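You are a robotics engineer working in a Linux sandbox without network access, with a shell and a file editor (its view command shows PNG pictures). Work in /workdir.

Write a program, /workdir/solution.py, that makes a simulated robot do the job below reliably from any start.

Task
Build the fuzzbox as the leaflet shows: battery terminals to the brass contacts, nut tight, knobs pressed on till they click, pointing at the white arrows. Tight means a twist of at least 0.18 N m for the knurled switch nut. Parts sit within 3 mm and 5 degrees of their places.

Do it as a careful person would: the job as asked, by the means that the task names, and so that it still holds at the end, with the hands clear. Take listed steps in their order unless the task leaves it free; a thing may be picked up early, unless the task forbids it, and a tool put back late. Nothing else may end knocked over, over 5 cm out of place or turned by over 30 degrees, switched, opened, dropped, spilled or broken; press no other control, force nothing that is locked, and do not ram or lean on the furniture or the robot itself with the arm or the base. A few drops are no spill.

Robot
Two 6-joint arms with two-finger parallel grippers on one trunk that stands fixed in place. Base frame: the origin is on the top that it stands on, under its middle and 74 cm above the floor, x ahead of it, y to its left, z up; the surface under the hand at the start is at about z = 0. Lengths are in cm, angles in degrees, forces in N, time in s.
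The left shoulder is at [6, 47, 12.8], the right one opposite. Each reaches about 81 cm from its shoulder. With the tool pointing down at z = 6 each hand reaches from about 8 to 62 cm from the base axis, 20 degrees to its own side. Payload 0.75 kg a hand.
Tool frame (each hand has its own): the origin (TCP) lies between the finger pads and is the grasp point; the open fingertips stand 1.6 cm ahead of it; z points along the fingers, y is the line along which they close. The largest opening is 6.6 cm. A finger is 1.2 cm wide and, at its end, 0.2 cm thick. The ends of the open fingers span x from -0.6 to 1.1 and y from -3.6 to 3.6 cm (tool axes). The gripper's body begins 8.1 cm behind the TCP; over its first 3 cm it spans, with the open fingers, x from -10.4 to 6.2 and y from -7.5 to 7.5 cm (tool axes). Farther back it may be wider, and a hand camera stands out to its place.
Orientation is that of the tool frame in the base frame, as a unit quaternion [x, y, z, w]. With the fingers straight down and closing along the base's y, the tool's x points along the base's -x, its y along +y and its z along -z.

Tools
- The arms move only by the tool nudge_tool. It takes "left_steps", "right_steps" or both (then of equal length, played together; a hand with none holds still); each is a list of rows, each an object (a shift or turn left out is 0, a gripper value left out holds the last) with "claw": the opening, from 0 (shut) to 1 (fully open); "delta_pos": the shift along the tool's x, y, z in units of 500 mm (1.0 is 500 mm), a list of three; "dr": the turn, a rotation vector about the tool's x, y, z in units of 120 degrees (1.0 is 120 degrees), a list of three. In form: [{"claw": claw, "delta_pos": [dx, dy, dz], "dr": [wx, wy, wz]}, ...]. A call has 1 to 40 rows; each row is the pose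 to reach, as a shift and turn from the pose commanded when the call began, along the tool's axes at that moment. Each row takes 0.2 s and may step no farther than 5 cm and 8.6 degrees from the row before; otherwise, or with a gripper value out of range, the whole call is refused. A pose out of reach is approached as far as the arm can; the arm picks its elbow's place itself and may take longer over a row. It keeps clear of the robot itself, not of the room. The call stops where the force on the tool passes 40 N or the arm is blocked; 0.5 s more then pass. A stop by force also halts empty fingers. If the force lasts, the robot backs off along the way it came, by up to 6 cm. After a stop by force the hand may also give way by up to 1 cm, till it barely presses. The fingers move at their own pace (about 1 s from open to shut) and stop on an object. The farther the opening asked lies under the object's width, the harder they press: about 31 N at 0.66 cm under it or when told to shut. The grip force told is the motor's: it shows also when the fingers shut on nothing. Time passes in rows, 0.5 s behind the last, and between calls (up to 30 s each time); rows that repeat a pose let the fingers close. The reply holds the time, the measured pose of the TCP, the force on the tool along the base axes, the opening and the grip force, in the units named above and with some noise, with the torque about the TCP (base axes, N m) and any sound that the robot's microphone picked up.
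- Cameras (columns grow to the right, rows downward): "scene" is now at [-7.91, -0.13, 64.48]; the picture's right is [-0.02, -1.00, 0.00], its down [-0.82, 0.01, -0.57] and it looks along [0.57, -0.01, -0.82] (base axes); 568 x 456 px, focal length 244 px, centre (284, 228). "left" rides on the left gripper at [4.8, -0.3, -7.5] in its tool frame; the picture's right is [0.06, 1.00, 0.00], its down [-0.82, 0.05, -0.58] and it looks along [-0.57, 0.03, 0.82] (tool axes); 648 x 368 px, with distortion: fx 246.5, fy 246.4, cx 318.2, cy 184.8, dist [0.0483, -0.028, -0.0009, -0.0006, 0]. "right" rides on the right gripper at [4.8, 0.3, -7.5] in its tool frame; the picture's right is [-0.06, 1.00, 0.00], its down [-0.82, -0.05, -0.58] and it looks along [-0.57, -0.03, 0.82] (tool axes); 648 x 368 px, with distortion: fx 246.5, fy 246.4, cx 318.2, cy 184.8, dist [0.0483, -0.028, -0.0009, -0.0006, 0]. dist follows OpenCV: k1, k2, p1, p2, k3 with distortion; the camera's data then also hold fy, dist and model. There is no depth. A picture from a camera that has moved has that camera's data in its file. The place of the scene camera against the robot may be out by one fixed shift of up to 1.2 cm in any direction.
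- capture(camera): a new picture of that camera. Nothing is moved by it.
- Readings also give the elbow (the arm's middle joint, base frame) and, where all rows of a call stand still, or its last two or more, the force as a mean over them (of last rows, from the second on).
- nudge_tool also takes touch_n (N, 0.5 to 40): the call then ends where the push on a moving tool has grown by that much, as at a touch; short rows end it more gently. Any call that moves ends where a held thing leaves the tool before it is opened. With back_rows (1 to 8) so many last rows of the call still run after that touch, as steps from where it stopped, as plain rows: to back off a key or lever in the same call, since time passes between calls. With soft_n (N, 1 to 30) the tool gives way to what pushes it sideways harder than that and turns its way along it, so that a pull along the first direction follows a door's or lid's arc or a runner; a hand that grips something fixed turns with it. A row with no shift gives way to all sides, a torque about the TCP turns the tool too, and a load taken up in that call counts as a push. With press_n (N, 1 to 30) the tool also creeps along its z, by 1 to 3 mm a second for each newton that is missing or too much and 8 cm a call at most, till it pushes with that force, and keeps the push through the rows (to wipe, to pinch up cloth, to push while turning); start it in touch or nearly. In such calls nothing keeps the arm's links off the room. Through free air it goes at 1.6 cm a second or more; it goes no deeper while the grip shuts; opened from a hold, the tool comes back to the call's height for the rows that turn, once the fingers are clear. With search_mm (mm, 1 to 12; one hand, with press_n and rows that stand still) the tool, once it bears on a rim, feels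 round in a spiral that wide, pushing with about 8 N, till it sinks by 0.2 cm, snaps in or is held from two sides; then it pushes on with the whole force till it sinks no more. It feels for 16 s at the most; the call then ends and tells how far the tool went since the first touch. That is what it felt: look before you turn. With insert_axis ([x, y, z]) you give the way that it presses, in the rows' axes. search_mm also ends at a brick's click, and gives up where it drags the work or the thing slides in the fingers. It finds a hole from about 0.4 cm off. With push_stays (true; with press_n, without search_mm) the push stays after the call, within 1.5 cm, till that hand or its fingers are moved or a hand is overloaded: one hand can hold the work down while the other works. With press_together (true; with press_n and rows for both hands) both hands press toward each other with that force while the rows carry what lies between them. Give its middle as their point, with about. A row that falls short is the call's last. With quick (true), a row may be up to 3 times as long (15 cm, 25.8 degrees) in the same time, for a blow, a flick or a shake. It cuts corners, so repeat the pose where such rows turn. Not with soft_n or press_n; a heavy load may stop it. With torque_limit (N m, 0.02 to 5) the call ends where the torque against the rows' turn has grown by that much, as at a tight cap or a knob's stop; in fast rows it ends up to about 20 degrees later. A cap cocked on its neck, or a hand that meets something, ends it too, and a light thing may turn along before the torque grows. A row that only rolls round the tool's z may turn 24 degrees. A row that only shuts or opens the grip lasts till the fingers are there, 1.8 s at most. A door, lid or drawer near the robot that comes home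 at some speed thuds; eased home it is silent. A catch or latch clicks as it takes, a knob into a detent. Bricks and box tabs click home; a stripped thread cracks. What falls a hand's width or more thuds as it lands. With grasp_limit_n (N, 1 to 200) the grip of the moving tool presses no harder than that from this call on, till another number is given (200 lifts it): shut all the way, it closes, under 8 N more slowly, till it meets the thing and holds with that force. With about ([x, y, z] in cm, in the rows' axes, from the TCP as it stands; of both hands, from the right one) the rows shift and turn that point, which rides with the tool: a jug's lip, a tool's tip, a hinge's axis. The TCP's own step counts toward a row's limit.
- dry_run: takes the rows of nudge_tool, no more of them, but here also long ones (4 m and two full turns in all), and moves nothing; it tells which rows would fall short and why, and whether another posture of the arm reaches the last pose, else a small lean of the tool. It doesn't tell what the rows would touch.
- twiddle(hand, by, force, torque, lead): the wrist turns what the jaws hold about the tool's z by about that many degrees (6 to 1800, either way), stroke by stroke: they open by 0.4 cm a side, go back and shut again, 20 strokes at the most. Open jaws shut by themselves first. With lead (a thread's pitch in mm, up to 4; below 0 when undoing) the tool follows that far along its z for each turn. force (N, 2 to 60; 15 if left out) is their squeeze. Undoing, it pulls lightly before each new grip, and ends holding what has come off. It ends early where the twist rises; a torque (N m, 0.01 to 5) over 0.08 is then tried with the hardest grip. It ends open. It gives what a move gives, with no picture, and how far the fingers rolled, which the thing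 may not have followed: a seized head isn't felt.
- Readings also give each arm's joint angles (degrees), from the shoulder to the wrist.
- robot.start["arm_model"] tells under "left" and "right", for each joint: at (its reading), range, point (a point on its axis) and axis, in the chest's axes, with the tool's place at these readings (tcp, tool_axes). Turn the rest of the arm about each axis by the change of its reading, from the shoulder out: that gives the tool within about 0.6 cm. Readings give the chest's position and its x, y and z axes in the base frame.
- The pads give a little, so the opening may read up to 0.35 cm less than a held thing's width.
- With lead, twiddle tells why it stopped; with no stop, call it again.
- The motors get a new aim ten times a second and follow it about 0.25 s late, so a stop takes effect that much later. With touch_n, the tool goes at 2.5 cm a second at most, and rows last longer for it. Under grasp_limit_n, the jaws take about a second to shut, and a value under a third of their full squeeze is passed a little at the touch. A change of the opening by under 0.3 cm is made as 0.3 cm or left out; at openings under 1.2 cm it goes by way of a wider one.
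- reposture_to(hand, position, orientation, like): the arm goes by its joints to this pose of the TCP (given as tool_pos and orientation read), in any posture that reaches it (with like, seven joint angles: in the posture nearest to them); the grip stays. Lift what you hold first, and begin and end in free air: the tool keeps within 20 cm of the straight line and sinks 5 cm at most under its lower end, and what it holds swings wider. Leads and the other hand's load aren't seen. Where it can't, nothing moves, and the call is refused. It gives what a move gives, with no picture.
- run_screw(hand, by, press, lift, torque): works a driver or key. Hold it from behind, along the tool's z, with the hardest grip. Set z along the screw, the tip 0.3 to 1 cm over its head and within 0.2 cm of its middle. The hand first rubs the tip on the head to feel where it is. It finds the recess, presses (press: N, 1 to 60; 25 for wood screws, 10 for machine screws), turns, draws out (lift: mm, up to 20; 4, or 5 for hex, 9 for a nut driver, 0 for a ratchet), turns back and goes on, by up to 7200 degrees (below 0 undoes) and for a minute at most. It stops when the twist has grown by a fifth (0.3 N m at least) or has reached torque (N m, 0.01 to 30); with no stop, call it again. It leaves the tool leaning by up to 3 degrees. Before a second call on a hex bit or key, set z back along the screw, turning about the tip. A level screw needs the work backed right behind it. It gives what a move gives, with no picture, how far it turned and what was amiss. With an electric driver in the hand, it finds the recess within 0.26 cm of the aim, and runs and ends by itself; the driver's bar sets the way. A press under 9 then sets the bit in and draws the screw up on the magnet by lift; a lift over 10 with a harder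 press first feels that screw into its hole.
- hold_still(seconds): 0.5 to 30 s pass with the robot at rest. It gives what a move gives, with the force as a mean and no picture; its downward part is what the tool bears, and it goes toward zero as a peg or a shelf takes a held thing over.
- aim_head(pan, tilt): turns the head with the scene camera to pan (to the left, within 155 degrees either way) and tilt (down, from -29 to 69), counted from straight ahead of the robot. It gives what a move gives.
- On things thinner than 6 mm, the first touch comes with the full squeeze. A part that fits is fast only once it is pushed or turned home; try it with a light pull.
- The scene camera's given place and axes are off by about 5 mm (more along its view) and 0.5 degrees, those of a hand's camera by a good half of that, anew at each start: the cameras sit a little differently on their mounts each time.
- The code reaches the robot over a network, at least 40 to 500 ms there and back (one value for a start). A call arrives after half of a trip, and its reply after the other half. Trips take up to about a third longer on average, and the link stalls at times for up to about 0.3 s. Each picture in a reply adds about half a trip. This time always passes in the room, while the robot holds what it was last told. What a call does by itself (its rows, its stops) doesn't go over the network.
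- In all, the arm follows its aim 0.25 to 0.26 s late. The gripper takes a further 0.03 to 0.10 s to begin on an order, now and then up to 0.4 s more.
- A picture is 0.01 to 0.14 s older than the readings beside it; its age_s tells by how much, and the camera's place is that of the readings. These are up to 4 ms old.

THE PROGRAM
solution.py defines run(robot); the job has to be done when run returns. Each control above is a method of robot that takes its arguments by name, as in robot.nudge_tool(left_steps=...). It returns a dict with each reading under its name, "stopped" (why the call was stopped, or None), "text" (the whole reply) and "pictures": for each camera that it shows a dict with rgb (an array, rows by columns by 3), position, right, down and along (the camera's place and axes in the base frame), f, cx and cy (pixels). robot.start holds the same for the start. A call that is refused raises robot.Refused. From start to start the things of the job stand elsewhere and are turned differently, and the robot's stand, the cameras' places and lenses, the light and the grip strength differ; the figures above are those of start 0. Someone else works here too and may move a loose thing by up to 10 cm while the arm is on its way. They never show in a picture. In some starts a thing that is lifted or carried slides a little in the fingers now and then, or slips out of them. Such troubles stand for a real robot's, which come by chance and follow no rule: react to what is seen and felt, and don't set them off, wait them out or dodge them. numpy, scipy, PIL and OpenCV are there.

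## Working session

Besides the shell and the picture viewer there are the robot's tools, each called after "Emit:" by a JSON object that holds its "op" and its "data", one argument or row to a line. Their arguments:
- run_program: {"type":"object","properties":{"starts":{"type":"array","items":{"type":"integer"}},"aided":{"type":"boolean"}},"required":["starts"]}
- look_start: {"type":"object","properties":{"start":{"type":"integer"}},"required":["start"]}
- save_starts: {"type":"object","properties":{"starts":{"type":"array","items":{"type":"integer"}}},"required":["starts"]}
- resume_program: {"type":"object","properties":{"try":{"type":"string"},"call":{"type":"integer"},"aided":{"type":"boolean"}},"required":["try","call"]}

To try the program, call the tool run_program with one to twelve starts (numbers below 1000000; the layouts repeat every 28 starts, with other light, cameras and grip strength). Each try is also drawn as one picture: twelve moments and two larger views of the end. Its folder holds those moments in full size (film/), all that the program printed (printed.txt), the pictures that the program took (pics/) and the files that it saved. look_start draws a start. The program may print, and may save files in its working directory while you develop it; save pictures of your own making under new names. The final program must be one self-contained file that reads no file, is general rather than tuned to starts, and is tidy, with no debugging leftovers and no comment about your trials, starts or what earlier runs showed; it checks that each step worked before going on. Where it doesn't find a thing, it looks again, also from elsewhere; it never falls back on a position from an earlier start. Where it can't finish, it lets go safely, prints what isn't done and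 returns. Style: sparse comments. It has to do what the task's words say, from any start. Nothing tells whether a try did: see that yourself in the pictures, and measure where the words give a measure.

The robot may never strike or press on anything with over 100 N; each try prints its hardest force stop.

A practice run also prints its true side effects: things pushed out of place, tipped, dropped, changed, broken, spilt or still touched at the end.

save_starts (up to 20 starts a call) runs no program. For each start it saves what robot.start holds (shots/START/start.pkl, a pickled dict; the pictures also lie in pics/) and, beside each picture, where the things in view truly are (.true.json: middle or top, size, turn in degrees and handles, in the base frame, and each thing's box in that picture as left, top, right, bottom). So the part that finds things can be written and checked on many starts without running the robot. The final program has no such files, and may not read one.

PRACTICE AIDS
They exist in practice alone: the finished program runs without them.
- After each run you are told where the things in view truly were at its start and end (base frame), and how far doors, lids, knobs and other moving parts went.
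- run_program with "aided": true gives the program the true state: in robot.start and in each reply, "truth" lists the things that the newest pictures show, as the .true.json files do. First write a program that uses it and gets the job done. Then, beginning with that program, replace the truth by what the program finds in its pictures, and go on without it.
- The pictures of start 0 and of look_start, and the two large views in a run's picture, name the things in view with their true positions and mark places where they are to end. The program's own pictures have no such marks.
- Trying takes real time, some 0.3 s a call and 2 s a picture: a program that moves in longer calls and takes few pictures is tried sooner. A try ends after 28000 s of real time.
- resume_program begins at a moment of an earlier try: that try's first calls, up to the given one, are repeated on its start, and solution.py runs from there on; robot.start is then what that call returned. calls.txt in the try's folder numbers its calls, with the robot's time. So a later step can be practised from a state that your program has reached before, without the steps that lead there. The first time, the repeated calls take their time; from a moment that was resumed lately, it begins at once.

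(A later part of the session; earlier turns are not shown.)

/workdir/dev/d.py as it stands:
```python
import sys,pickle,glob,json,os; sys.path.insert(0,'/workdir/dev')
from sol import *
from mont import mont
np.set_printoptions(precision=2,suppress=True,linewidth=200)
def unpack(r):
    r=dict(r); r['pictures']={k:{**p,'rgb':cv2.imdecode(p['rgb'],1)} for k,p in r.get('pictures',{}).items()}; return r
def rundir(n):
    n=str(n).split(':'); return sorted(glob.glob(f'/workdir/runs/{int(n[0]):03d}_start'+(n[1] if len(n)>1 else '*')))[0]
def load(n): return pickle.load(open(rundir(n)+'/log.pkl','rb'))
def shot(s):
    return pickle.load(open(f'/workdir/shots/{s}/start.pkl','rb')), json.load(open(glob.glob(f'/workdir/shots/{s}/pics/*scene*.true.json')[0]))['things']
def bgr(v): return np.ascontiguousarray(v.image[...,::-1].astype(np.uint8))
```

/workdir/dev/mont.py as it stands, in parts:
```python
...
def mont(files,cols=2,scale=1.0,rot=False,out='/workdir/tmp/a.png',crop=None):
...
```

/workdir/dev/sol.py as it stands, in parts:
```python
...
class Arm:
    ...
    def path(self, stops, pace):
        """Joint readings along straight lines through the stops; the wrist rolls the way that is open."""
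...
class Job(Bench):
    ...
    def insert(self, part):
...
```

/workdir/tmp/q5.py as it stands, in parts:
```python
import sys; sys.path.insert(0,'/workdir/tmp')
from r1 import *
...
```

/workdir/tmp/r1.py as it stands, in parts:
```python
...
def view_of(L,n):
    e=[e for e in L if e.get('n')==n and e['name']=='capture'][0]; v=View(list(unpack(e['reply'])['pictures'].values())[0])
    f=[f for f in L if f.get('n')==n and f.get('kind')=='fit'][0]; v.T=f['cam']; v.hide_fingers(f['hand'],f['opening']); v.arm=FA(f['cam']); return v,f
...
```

Emit:
{"op": "run_program", "data": {
  "starts": [0,1,2,3,4,5,6,7,8,9,10,11]
}}

```text
start 0: the program ran to its end; ended at 96 s after 47 calls; force stops 0; side effects: none; picture: runs/028_start0/film.png
truly, at the start (base frame, cm): yellow pedal battery middle [43.2, 20.1, 2.0], turned 105.0 degrees; fuzz circuit board middle [26.5, -17.0, 3.6], turned -90.0 degrees; orange pedal cover middle [16.6, 15.5, 2.4], turned -64.0 degrees; knurled switch nut middle [36.3, 12.4, 1.7], turned -55.0 degrees; black pedal knob middle [37.5, -2.0, 2.0], turned -65.0 degrees; black pedal knob middle [34.6, -7.4, 2.0], turned 103.0 degrees; black pedal knob middle [41.5, -15.0, 2.0], turned -137.0 degrees; pedal base middle [27.5, 4.0, 4.1], turned -90.0 degrees; pedal parts board middle [34.0, 4.0, 1.1], turned -90.0 degrees; fuzzbox leaflet middle [59.8, -1.9, 13.3], turned -90.0 degrees; teal t-shirt middle [59.2, -34.8, 4.4], its own corners (two of the hem, then the upper outer ends) [[49.8, -35.6, 0.3], [60.2, -32.9, 0.2], [51.1, -47.6, 1.2], [52.3, -28.8, 0.1]], the middle of its top edge [70.2, -38.0, 0.5], 12% lying open
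truly, at the end (base frame, cm): yellow pedal battery middle [27.6, 6.5, 2.8], turned -90.0 degrees; fuzz circuit board middle [26.5, -17.0, 3.6], turned -90.0 degrees; orange pedal cover middle [16.6, 15.5, 2.4], turned -64.0 degrees; knurled switch nut middle [36.3, 12.4, 1.7], turned -55.0 degrees; black pedal knob middle [37.5, -2.0, 2.0], turned -65.0 degrees; black pedal knob middle [34.6, -7.4, 2.0], turned 103.0 degrees; black pedal knob middle [41.5, -15.0, 2.0], turned -137.0 degrees; pedal base middle [27.5, 4.0, 4.1], turned -90.0 degrees; pedal parts board middle [34.0, 4.0, 1.1], turned -90.0 degrees; fuzzbox leaflet middle [59.8, -1.9, 13.3], turned -90.0 degrees; teal t-shirt middle [59.2, -34.8, 4.4], its own corners (two of the hem, then the upper outer ends) [[49.8, -35.6, 0.3], [60.2, -32.9, 0.2], [51.1, -47.6, 1.2], [52.3, -28.8, 0.1]], the middle of its top edge [70.2, -38.0, 0.5], 12% lying open
["cwd /workdir/runs/028_start0 drops [('battery', 0)]", 'DROP battery 0 [27.33  6.39  5.32] None', 'trouble: injected: the held thing left the tool']

start 1: the program ran to its end; ended at 114 s after 72 calls; force stops 0; side effects: none; picture: runs/028_start1/film.png
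truly, at the start (base frame, cm): yellow pedal battery middle [39.9, 26.5, 2.0], turned -142.0 degrees; fuzz circuit board middle [26.5, -17.0, 3.6], turned -90.0 degrees; orange pedal cover middle [18.7, 16.2, 2.7], turned 180.0 degrees; knurled switch nut middle [35.6, 12.8, 1.7], turned 75.0 degrees; black pedal knob middle [42.5, -5.5, 2.0], turned -44.0 degrees; black pedal knob middle [37.5, -7.8, 2.0], turned -105.0 degrees; black pedal knob middle [39.3, -15.6, 2.0], turned -121.0 degrees; pedal base middle [27.5, 4.0, 4.1], turned -90.0 degrees; pedal parts board middle [34.0, 4.0, 1.1], turned -90.0 degrees; fuzzbox leaflet middle [60.3, 7.3, 13.3], turned -90.0 degrees
truly, at the end (base frame, cm): yellow pedal battery middle [27.5, 6.4, 2.7], turned -90.0 degrees; fuzz circuit board middle [21.3, 5.1, 2.1], turned -93.0 degrees; orange pedal cover middle [18.7, 16.2, 2.7], turned 180.0 degrees; knurled switch nut middle [35.6, 12.8, 1.7], turned 75.0 degrees; black pedal knob middle [42.5, -5.5, 2.0], turned -44.0 degrees; black pedal knob middle [37.5, -7.8, 2.0], turned -105.0 degrees; black pedal knob middle [39.3, -15.6, 2.0], turned -121.0 degrees; pedal base middle [27.5, 4.0, 4.1], turned -90.0 degrees; pedal parts board middle [34.0, 4.0, 1.1], turned -90.0 degrees; fuzzbox leaflet middle [60.3, 7.3, 13.3], turned -90.0 degrees
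["cwd /workdir/runs/028_start1 drops [('circuit board', 0)]", 'DROP circuit board 0 [27.83  5.53  8.7 ] None', 'trouble: injected: the held thing left the tool']

start 2: the program ran to its end; ended at 190 s after 104 calls; force stops 0; side effects: none; picture: runs/028_start2/film.png
truly, at the start (base frame, cm): yellow pedal battery middle [37.3, 16.5, 2.0], turned 153.0 degrees; fuzz circuit board middle [26.5, -17.0, 3.6], turned -90.0 degrees; orange pedal cover middle [38.5, 28.7, 2.8], turned -20.0 degrees; knurled switch nut middle [43.3, 13.2, 1.7], turned -92.0 degrees; black pedal knob middle [35.2, -2.0, 2.0], turned -49.0 degrees; black pedal knob middle [40.2, -6.1, 2.0], turned -24.0 degrees; black pedal knob middle [43.5, -12.2, 2.0], turned 140.0 degrees; pedal base middle [27.5, 4.0, 4.1], turned -90.0 degrees; pedal parts board middle [34.0, 4.0, 1.1], turned -90.0 degrees; fuzzbox leaflet middle [59.2, 1.8, 13.3], turned -91.0 degrees; teal t-shirt middle [59.2, -34.8, 4.4], its own corners (two of the hem, then the upper outer ends) [[49.8, -35.6, 0.3], [60.2, -32.9, 0.2], [51.1, -47.6, 1.2], [52.3, -28.8, 0.1]], the middle of its top edge [70.2, -38.0, 0.5], 12% lying open
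truly, at the end (base frame, cm): fuzz circuit board middle [27.6, 6.0, 5.0], turned -90.0 degrees; orange pedal cover middle [19.3, 5.8, 2.7], turned -79.0 degrees; knurled switch nut middle [43.3, 13.2, 1.7], turned -92.0 degrees; black pedal knob middle [35.2, -2.0, 2.0], turned -49.0 degrees; black pedal knob middle [40.2, -6.1, 2.0], turned -24.0 degrees; black pedal knob middle [43.5, -12.2, 2.0], turned 140.0 degrees; pedal base middle [27.5, 4.0, 4.1], turned -90.0 degrees; pedal parts board middle [34.0, 4.0, 1.1], turned -90.0 degrees; fuzzbox leaflet middle [59.2, 1.8, 13.3], turned -91.0 degrees; teal t-shirt middle [59.2, -34.8, 4.4], its own corners (two of the hem, then the upper outer ends) [[49.8, -35.6, 0.3], [60.2, -32.9, 0.2], [51.1, -47.6, 1.2], [52.3, -28.8, 0.1]], the middle of its top edge [70.2, -38.0, 0.5], 12% lying open
["cwd /workdir/runs/028_start2 drops [('cover', 0)]", 'DROP cover 0 [27.69  3.98  7.95] None', 'trouble: injected: the held thing left the tool']

start 3: the program ran to its end; ended at 73 s after 43 calls; force stops 0; side effects: none; picture: runs/028_start3/film.png
truly, at the start (base frame, cm): yellow pedal battery middle [34.8, 23.9, 2.0], turned -5.0 degrees; fuzz circuit board middle [26.5, -17.0, 3.6], turned -90.0 degrees; orange pedal cover middle [36.8, 31.0, 2.8], turned 7.0 degrees; knurled switch nut middle [42.3, 11.8, 1.7], turned 36.0 degrees; black pedal knob middle [43.3, -5.4, 2.0], turned -110.0 degrees; black pedal knob middle [38.3, -10.2, 2.0], turned 147.0 degrees; black pedal knob middle [41.5, -14.6, 2.0], turned 125.0 degrees; pedal base middle [27.5, 4.0, 4.1], turned -90.0 degrees; pedal parts board middle [34.0, 4.0, 1.1], turned -90.0 degrees; fuzzbox leaflet middle [58.5,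 4.0, 13.3], turned -90.0 degrees; teal t-shirt middle [59.2, -34.8, 4.4], its own corners (two of the hem, then the upper outer ends) [[49.8, -35.6, 0.3], [60.2, -32.9, 0.2], [51.1, -47.6, 1.2], [52.3, -28.8, 0.1]], the middle of its top edge [70.2, -38.0, 0.5], 12% lying open
truly, at the end (base frame, cm): yellow pedal battery middle [30.8, 7.7, 2.5], turned -90.0 degrees; fuzz circuit board middle [26.5, -17.0, 3.6], turned -90.0 degrees; orange pedal cover middle [36.8, 31.0, 2.8], turned 7.0 degrees; knurled switch nut middle [42.3, 11.8, 1.7], turned 36.0 degrees; black pedal knob middle [43.3, -5.4, 2.0], turned -110.0 degrees; black pedal knob middle [38.3, -10.2, 2.0], turned 147.0 degrees; black pedal knob middle [41.5, -14.6, 2.0], turned 125.0 degrees; pedal base middle [27.5, 4.0, 4.1], turned -90.0 degrees; pedal parts board middle [34.0, 4.0, 1.1], turned -90.0 degrees; fuzzbox leaflet middle [58.5, 4.0, 13.3], turned -90.0 degrees; teal t-shirt middle [59.2, -34.8, 4.4], its own corners (two of the hem, then the upper outer ends) [[49.8, -35.6, 0.3], [60.2, -32.9, 0.2], [51.1, -47.6, 1.2], [52.3, -28.8, 0.1]], the middle of its top edge [70.2, -38.0, 0.5], 12% lying open
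["cwd /workdir/runs/028_start3 drops [('battery', 0.15)]", 'DROP battery 0.15 [27.69  7.69  5.63] None', 'trouble: injected: the held thing left the tool']

start 4: the program ran to its end; ended at 137 s after 77 calls; force stops 0; side effects: none; picture: runs/028_start4/film.png
truly, at the start (base frame, cm): yellow pedal battery middle [35.0, 22.1, 2.0], turned -177.0 degrees; fuzz circuit board middle [26.5, -17.0, 3.6], turned -90.0 degrees; orange pedal cover middle [32.7, 29.5, 2.8], turned 4.0 degrees; knurled switch nut middle [38.5, 10.0, 1.7], turned -90.0 degrees; black pedal knob middle [37.5, -2.0, 2.0], turned -65.0 degrees; black pedal knob middle [41.9, -6.8, 2.0], turned 86.0 degrees; black pedal knob middle [38.6, -16.3, 2.0], turned -95.0 degrees; pedal base middle [27.5, 4.0, 4.1], turned -90.0 degrees; pedal parts board middle [34.0, 4.0, 1.1], turned -90.0 degrees; fuzzbox leaflet middle [60.0, 3.7, 13.3], turned -89.0 degrees; teal t-shirt middle [59.2, -34.8, 4.4], its own corners (two of the hem, then the upper outer ends) [[49.8, -35.6, 0.3], [60.2, -32.9, 0.2], [51.1, -47.6, 1.2], [52.3, -28.8, 0.1]], the middle of its top edge [70.2, -38.0, 0.5], 12% lying open
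truly, at the end (base frame, cm): yellow pedal battery middle [27.6, 6.4, 2.7], turned -90.0 degrees; fuzz circuit board middle [14.3, 3.9, 1.0], turned -101.0 degrees; orange pedal cover middle [37.7, 28.3, 2.8], turned 2.0 degrees; knurled switch nut middle [38.5, 10.0, 1.7], turned -90.0 degrees; black pedal knob middle [37.5, -2.0, 2.0], turned -65.0 degrees; black pedal knob middle [41.9, -6.8, 2.0], turned 86.0 degrees; black pedal knob middle [38.6, -16.3, 2.0], turned -95.0 degrees; pedal base middle [27.5, 4.0, 4.1], turned -90.0 degrees; pedal parts board middle [34.0, 4.0, 1.1], turned -90.0 degrees; fuzzbox leaflet middle [60.0, 3.7, 13.3], turned -89.0 degrees
["cwd /workdir/runs/028_start4 drops [('circuit board', 0.15)]", 'DROP circuit board 0.15 [25.27  5.47  8.92] None', 'trouble: injected: the held thing left the tool']

start 5: the program ran to its end; ended at 174 s after 104 calls; force stops 0; side effects: none; picture: runs/028_start5/film.png
truly, at the start (base frame, cm): yellow pedal battery middle [42.9, 26.2, 2.0], turned -51.0 degrees; fuzz circuit board middle [26.5, -17.0, 3.6], turned -90.0 degrees; orange pedal cover middle [28.6, 27.3, 2.8], turned -73.0 degrees; knurled switch nut middle [38.6, 12.2, 1.7], turned 146.0 degrees; black pedal knob middle [37.7, -4.0, 2.0], turned -99.0 degrees; black pedal knob middle [40.7, -8.5, 2.0], turned 178.0 degrees; black pedal knob middle [42.9, -17.9, 2.0], turned 84.0 degrees; pedal base middle [27.5, 4.0, 4.1], turned -90.0 degrees; pedal parts board middle [34.0, 4.0, 1.1], turned -90.0 degrees; fuzzbox leaflet middle [59.9, 3.5, 13.3], turned -91.0 degrees; teal t-shirt middle [59.2, -34.8, 4.4], its own corners (two of the hem, then the upper outer ends) [[49.8, -35.6, 0.3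], [60.2, -32.9, 0.2], [51.1, -47.6, 1.2], [52.3, -28.8, 0.1]], the middle of its top edge [70.2, -38.0, 0.5], 12% lying open
truly, at the end (base frame, cm): 
["cwd /workdir/runs/028_start5 drops [('cover', 0.15)]", 'DROP cover 0.15 [27.49  4.48  8.17] None', 'trouble: injected: the held thing left the tool']

start 6: the program ran to its end; ended at 74 s after 44 calls; force stops 0; side effects: none; picture: runs/028_start6/film.png
truly, at the start (base frame, cm): yellow pedal battery middle [34.9, 27.3, 2.0], turned 15.0 degrees; fuzz circuit board middle [26.5, -17.0, 3.6], turned -90.0 degrees; orange pedal cover middle [27.5, 24.5, 2.8], turned -94.0 degrees; knurled switch nut middle [40.4, 12.9, 1.7], turned 79.0 degrees; black pedal knob middle [37.5, -2.0, 2.0], turned -65.0 degrees; black pedal knob middle [42.2, -7.8, 2.0], turned -28.0 degrees; black pedal knob middle [40.3, -15.6, 2.0], turned 36.0 degrees; pedal base middle [27.5, 4.0, 4.1], turned -90.0 degrees; pedal parts board middle [34.0, 4.0, 1.1], turned -90.0 degrees; fuzzbox leaflet middle [60.5, -0.4, 13.3], turned -90.0 degrees; teal t-shirt middle [59.2, -34.8, 4.4], its own corners (two of the hem, then the upper outer ends) [[49.8, -35.6, 0.3], [60.2, -32.9, 0.2], [51.1, -47.6, 1.2], [52.3, -28.8, 0.1]], the middle of its top edge [70.2, -38.0, 0.5], 12% lying open
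truly, at the end (base frame, cm): yellow pedal battery middle [32.3, 19.1, 2.4], turned -73.0 degrees; fuzz circuit board middle [26.5, -17.0, 3.6], turned -90.0 degrees; orange pedal cover middle [27.5, 24.5, 2.8], turned -94.0 degrees; knurled switch nut middle [40.4, 12.9, 1.7], turned 79.0 degrees; black pedal knob middle [37.5, -2.0, 2.0], turned -65.0 degrees; black pedal knob middle [42.2, -7.8, 2.0], turned -28.0 degrees; black pedal knob middle [40.3, -15.6, 2.0], turned 36.0 degrees; pedal base middle [27.5, 4.0, 4.1], turned -90.0 degrees; pedal parts board middle [34.0, 4.0, 1.1], turned -90.0 degrees; fuzzbox leaflet middle [60.5, -0.4, 13.3], turned -90.0 degrees; teal t-shirt middle [59.2, -34.8, 4.4], its own corners (two of the hem, then the upper outer ends) [[49.8, -35.6, 0.3], [60.2, -32.9, 0.2], [51.1, -47.6, 1.2], [52.3, -28.8, 0.1]], the middle of its top edge [70.2, -38.0, 0.5], 12% lying open
["cwd /workdir/runs/028_start6 drops [('battery', 0.35)]", 'DROP battery 0.35 [29.54 12.61  5.87] None', 'trouble: injected: the held thing left the tool']

start 7: the program ran to its end; ended at 122 s after 72 calls; force stops 0; side effects: none; picture: runs/028_start7/film.png
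truly, at the start (base frame, cm): yellow pedal battery middle [34.8, 22.0, 2.0], turned 152.0 degrees; fuzz circuit board middle [26.5, -17.0, 3.6], turned -90.0 degrees; orange pedal cover middle [37.3, 30.9, 2.8], turned 165.0 degrees; knurled switch nut middle [37.2, 13.6, 1.7], turned -78.0 degrees; black pedal knob middle [43.2, -5.3, 2.0], turned 102.0 degrees; black pedal knob middle [42.7, -12.2, 2.0], turned 61.0 degrees; black pedal knob middle [35.1, -16.5, 2.0], turned 116.0 degrees; pedal base middle [27.5, 4.0, 4.1], turned -90.0 degrees; pedal parts board middle [34.0, 4.0, 1.1], turned -90.0 degrees; fuzzbox leaflet middle [59.8, 5.5, 13.3], turned -90.0 degrees; teal t-shirt middle [59.2, -34.8, 4.4], its own corners (two of the hem, then the upper outer ends) [[49.8, -35.6, 0.3], [60.2, -32.9, 0.2], [51.1, -47.6, 1.2], [52.3, -28.8, 0.1]], the middle of its top edge [70.2, -38.0, 0.5], 12% lying open
truly, at the end (base frame, cm): yellow pedal battery middle [27.5, 6.4, 3.0], turned -90.0 degrees; fuzz circuit board middle [22.5, -3.9, 2.9], turned -92.0 degrees; orange pedal cover middle [37.3, 30.9, 2.8], turned 165.0 degrees; knurled switch nut middle [37.2, 13.6, 1.7], turned -78.0 degrees; black pedal knob middle [43.2, -5.3, 2.0], turned 102.0 degrees; black pedal knob middle [42.7, -12.2, 2.0], turned 61.0 degrees; black pedal knob middle [35.1, -16.5, 2.0], turned 116.0 degrees; pedal base middle [27.5, 4.0, 4.1], turned -90.0 degrees; pedal parts board middle [34.0, 4.0, 1.1], turned -90.0 degrees; fuzzbox leaflet middle [59.8, 5.5, 13.3], turned -90.0 degrees
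["cwd /workdir/runs/028_start7 drops [('circuit board', 0.35)]", 'DROP circuit board 0.35 [20.8   2.52  8.67] None', 'trouble: injected: the held thing left the tool']

start 8: the program ran to its end; ended at 198 s after 105 calls; force stops 0; side effects: none; picture: runs/028_start8/film.png
truly, at the start (base frame, cm): yellow pedal battery middle [37.7, 28.4, 2.0], turned 34.0 degrees; fuzz circuit board middle [26.5, -17.0, 3.6], turned -90.0 degrees; orange pedal cover middle [27.3, 18.5, 2.8], turned 172.0 degrees; knurled switch nut middle [42.1, 11.7, 1.7], turned 25.0 degrees; black pedal knob middle [40.1, -3.9, 2.0], turned -25.0 degrees; black pedal knob middle [37.5, -7.8, 2.0], turned -105.0 degrees; black pedal knob middle [41.5, -13.9, 2.0], turned -71.0 degrees; pedal base middle [27.5, 4.0, 4.1], turned -90.0 degrees; pedal parts board middle [34.0, 4.0, 1.1], turned -90.0 degrees; fuzzbox leaflet middle [59.0, 1.8, 13.3], turned -90.0 degrees
truly, at the end (base frame, cm): 
["cwd /workdir/runs/028_start8 drops [('cover', 0.35)]", 'DROP cover 0.35 [25.02  4.87  8.16] None', 'trouble: injected: the held thing left the tool']

start 9: the program ran to its end; ended at 81 s after 43 calls; force stops 0; side effects: none; picture: runs/028_start9/film.png
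truly, at the start (base frame, cm): yellow pedal battery middle [39.3, 27.8, 2.0], turned -36.0 degrees; fuzz circuit board middle [26.5, -17.0, 3.6], turned -90.0 degrees; orange pedal cover middle [27.5, 24.5, 2.8], turned -94.0 degrees; knurled switch nut middle [37.4, 21.8, 1.7], turned 117.0 degrees; black pedal knob middle [37.5, -2.0, 2.0], turned -65.0 degrees; black pedal knob middle [34.8, -6.1, 2.0], turned -87.0 degrees; black pedal knob middle [37.9, -11.7, 2.0], turned 77.0 degrees; pedal base middle [27.5, 4.0, 4.1], turned -90.0 degrees; pedal parts board middle [34.0, 4.0, 1.1], turned -90.0 degrees; fuzzbox leaflet middle [59.7, 2.8, 13.3], turned -88.0 degrees; teal t-shirt middle [59.2, -34.8, 4.4], its own corners (two of the hem, then the upper outer ends) [[49.8, -35.6, 0.3], [60.2, -32.9, 0.2], [51.1, -47.6, 1.2], [52.3, -28.8, 0.1]], the middle of its top edge [70.2, -38.0, 0.5], 12% lying open
truly, at the end (base frame, cm): yellow pedal battery middle [38.6, 24.4, 2.0], turned -8.0 degrees; fuzz circuit board middle [26.5, -17.0, 3.6], turned -90.0 degrees; orange pedal cover middle [27.5, 24.5, 2.8], turned -94.0 degrees; knurled switch nut middle [37.5, 21.6, 1.7], turned 104.0 degrees; black pedal knob middle [37.5, -2.0, 2.0], turned -65.0 degrees; black pedal knob middle [34.8, -6.1, 2.0], turned -87.0 degrees; black pedal knob middle [37.9, -11.7, 2.0], turned 77.0 degrees; pedal base middle [27.5, 4.0, 4.1], turned -90.0 degrees; pedal parts board middle [34.0, 4.0, 1.1], turned -90.0 degrees; fuzzbox leaflet middle [59.7, 2.8, 13.3], turned -88.0 degrees; teal t-shirt middle [59.2, -34.8, 4.4], its own corners (two of the hem, then the upper outer ends) [[49.8, -35.6, 0.3], [60.2, -32.9, 0.2], [51.1, -47.6, 1.2], [52.3, -28.8, 0.1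]], the middle of its top edge [70.2, -38.0, 0.5], 12% lying open
["cwd /workdir/runs/028_start9 drops [('battery', 0.6)]", 'DROP battery 0.6 [32.86 16.64  5.82] None', 'trouble: injected: the held thing left the tool']

start 10: the program ran to its end; ended at 107 s after 70 calls; force stops 0; side effects: none; picture: runs/028_start10/film.png
truly, at the start (base frame, cm): yellow pedal battery middle [42.1, 14.5, 2.0], turned -114.0 degrees; fuzz circuit board middle [26.5, -17.0, 3.6], turned -90.0 degrees; orange pedal cover middle [22.2, 19.1, 2.8], turned -5.0 degrees; knurled switch nut middle [35.3, 11.8, 1.7], turned -167.0 degrees; black pedal knob middle [39.3, -3.3, 2.0], turned 112.0 degrees; black pedal knob middle [43.2, -5.3, 2.0], turned 175.0 degrees; black pedal knob middle [42.3, -15.9, 2.0], turned 78.0 degrees; pedal base middle [27.5, 4.0, 4.1], turned -90.0 degrees; pedal parts board middle [34.0, 4.0, 1.1], turned -90.0 degrees; fuzzbox leaflet middle [59.6, 0.8, 13.3], turned -93.0 degrees; teal t-shirt middle [59.2, -34.8, 4.4], its own corners (two of the hem, then the upper outer ends) [[49.8, -35.6, 0.3], [60.2, -32.9, 0.2], [51.1, -47.6, 1.2], [52.3, -28.8, 0.1]], the middle of its top edge [70.2, -38.0, 0.5], 12% lying open
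truly, at the end (base frame, cm): yellow pedal battery middle [27.5, 6.4, 3.0], turned -90.0 degrees; fuzz circuit board middle [25.1, -11.8, 3.4], turned -88.0 degrees; orange pedal cover middle [22.2, 19.1, 2.8], turned -5.0 degrees; knurled switch nut middle [35.3, 11.8, 1.7], turned -167.0 degrees; black pedal knob middle [39.3, -3.3, 2.0], turned 112.0 degrees; black pedal knob middle [43.2, -5.3, 2.0], turned 175.0 degrees; black pedal knob middle [42.3, -15.9, 2.0], turned 78.0 degrees; pedal base middle [27.5, 4.0, 4.1], turned -90.0 degrees; pedal parts board middle [34.0, 4.0, 1.1], turned -90.0 degrees; fuzzbox leaflet middle [59.6, 0.8, 13.3], turned -93.0 degrees
["cwd /workdir/runs/028_start10 drops [('circuit board', 0.6)]", 'DROP circuit board 0.6 [22.84 -5.26  8.71] None', 'trouble: injected: the held thing left the tool']

start 11: the program ran to its end; ended at 145 s after 97 calls; force stops 0; side effects: none; picture: runs/028_start11/film.png
truly, at the start (base frame, cm): yellow pedal battery middle [43.2, 16.8, 2.0], turned -64.0 degrees; fuzz circuit board middle [26.5, -17.0, 3.6], turned -90.0 degrees; orange pedal cover middle [35.5, 29.5, 2.8], turned -29.0 degrees; knurled switch nut middle [38.5, 10.0, 1.7], turned -90.0 degrees; black pedal knob middle [43.3, -2.5, 2.0], turned -74.0 degrees; black pedal knob middle [42.5, -8.1, 2.0], turned -168.0 degrees; black pedal knob middle [37.5, -13.6, 2.0], turned -50.0 degrees; pedal base middle [27.5, 4.0, 4.1], turned -90.0 degrees; pedal parts board middle [34.0, 4.0, 1.1], turned -90.0 degrees; fuzzbox leaflet middle [58.5, 4.0, 13.3], turned -90.0 degrees; teal t-shirt middle [59.2, -34.8, 4.4], its own corners (two of the hem, then the upper outer ends) [[49.8, -35.6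, 0.3], [60.2, -32.9, 0.2], [51.1, -47.6, 1.2], [52.3, -28.8, 0.1]], the middle of its top edge [70.2, -38.0, 0.5], 12% lying open
truly, at the end (base frame, cm): fuzz circuit board middle [27.5, 5.9, 5.1], turned -90.0 degrees; orange pedal cover middle [29.2, 19.5, 2.8], turned -56.0 degrees; knurled switch nut middle [38.5, 10.0, 1.7], turned -90.0 degrees; black pedal knob middle [43.3, -2.5, 2.0], turned -74.0 degrees; black pedal knob middle [42.5, -8.1, 2.0], turned -168.0 degrees; black pedal knob middle [37.5, -13.6, 2.0], turned -50.0 degrees; pedal base middle [27.5, 4.0, 4.1], turned -90.0 degrees; pedal parts board middle [34.0, 4.0, 1.1], turned -90.0 degrees; fuzzbox leaflet middle [58.5, 4.0, 13.3], turned -90.0 degrees; teal t-shirt middle [59.2, -34.8, 4.4], its own corners (two of the hem, then the upper outer ends) [[49.8, -35.6, 0.3], [60.2, -32.9, 0.2], [51.1, -47.6, 1.2], [52.3, -28.8, 0.1]], the middle of its top edge [70.2, -38.0, 0.5], 12% lying open
["cwd /workdir/runs/028_start11 drops [('cover', 0.6)]", 'DROP cover 0.6 [27.31 17.52  8.08] None', 'trouble: injected: the held thing left the tool']
```

```bash
cd /workdir; tail -n 4 runs/028_start5/dev.txt runs/028_start8/dev.txt | cut -c1-200; cat > tmp/q8.py <<'E'
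import sys; sys.path.insert(0,'/workdir/tmp')
from r1 import *
ims=[]
for s in range(12):
    L=load(f'28:{s}'); caps=[e for e in L if e['name']=='capture']
    sc=[e for e in caps if e['args']['camera']=='scene'][-1]; im=unpack(sc['reply'])['pictures']['scene']['rgb'][150:330,150:420,::-1]
    im=cv2.resize(np.ascontiguousarray(im),None,fx=2,fy=2,interpolation=cv2.INTER_CUBIC); cv2.putText(im,str(s),(5,18),0,.6,(0,255,255),2); ims.append(im)
mont(ims,3)
E
python3 tmp/q8.py
```

```text
==> runs/028_start5/dev.txt <==
[100] t=168.7 L  [27. 35. 20.] y-30 err [-0.17  0.17 -0.04] [0.5 0.3 0. ] f [ 1.   0.8 -0.6] w 0.0   
CHECKPOINT drop call 100 base [27.62  4.43  1.34] -89.9
[102] t=172.2 L  [28.62  8.43 17.34] y0 err [-0.2   0.09  0.13] [-0.  -0.  -0.1] f [-4.3  6.  -3.2] w 0.0   
[103] L grip 6.6 -> 6.61 f [ 2.7 -4.5  2.7]  

==> runs/028_start8/dev.txt <==
[101] t=191.2 L  [27. 35. 20.] y-30 err [-0.02  0.32  0.04] [ 0.2 -0.1  0.4] f [ 1.  -1.1 -0.7] w 0.0   
CHECKPOINT drop call 101 base [27.16  3.94  1.26] -90.9
[103] t=195.3 L  [28.16  7.94 17.26] y0 err [-0.11  0.16  0.41] [-0.2 -0.1  0.2] f [-4.2  5.8 -2.8] w 0.0   
[104] L grip 6.6 -> 6.6 f [ 1.8 -1.4 -0.6]  
```

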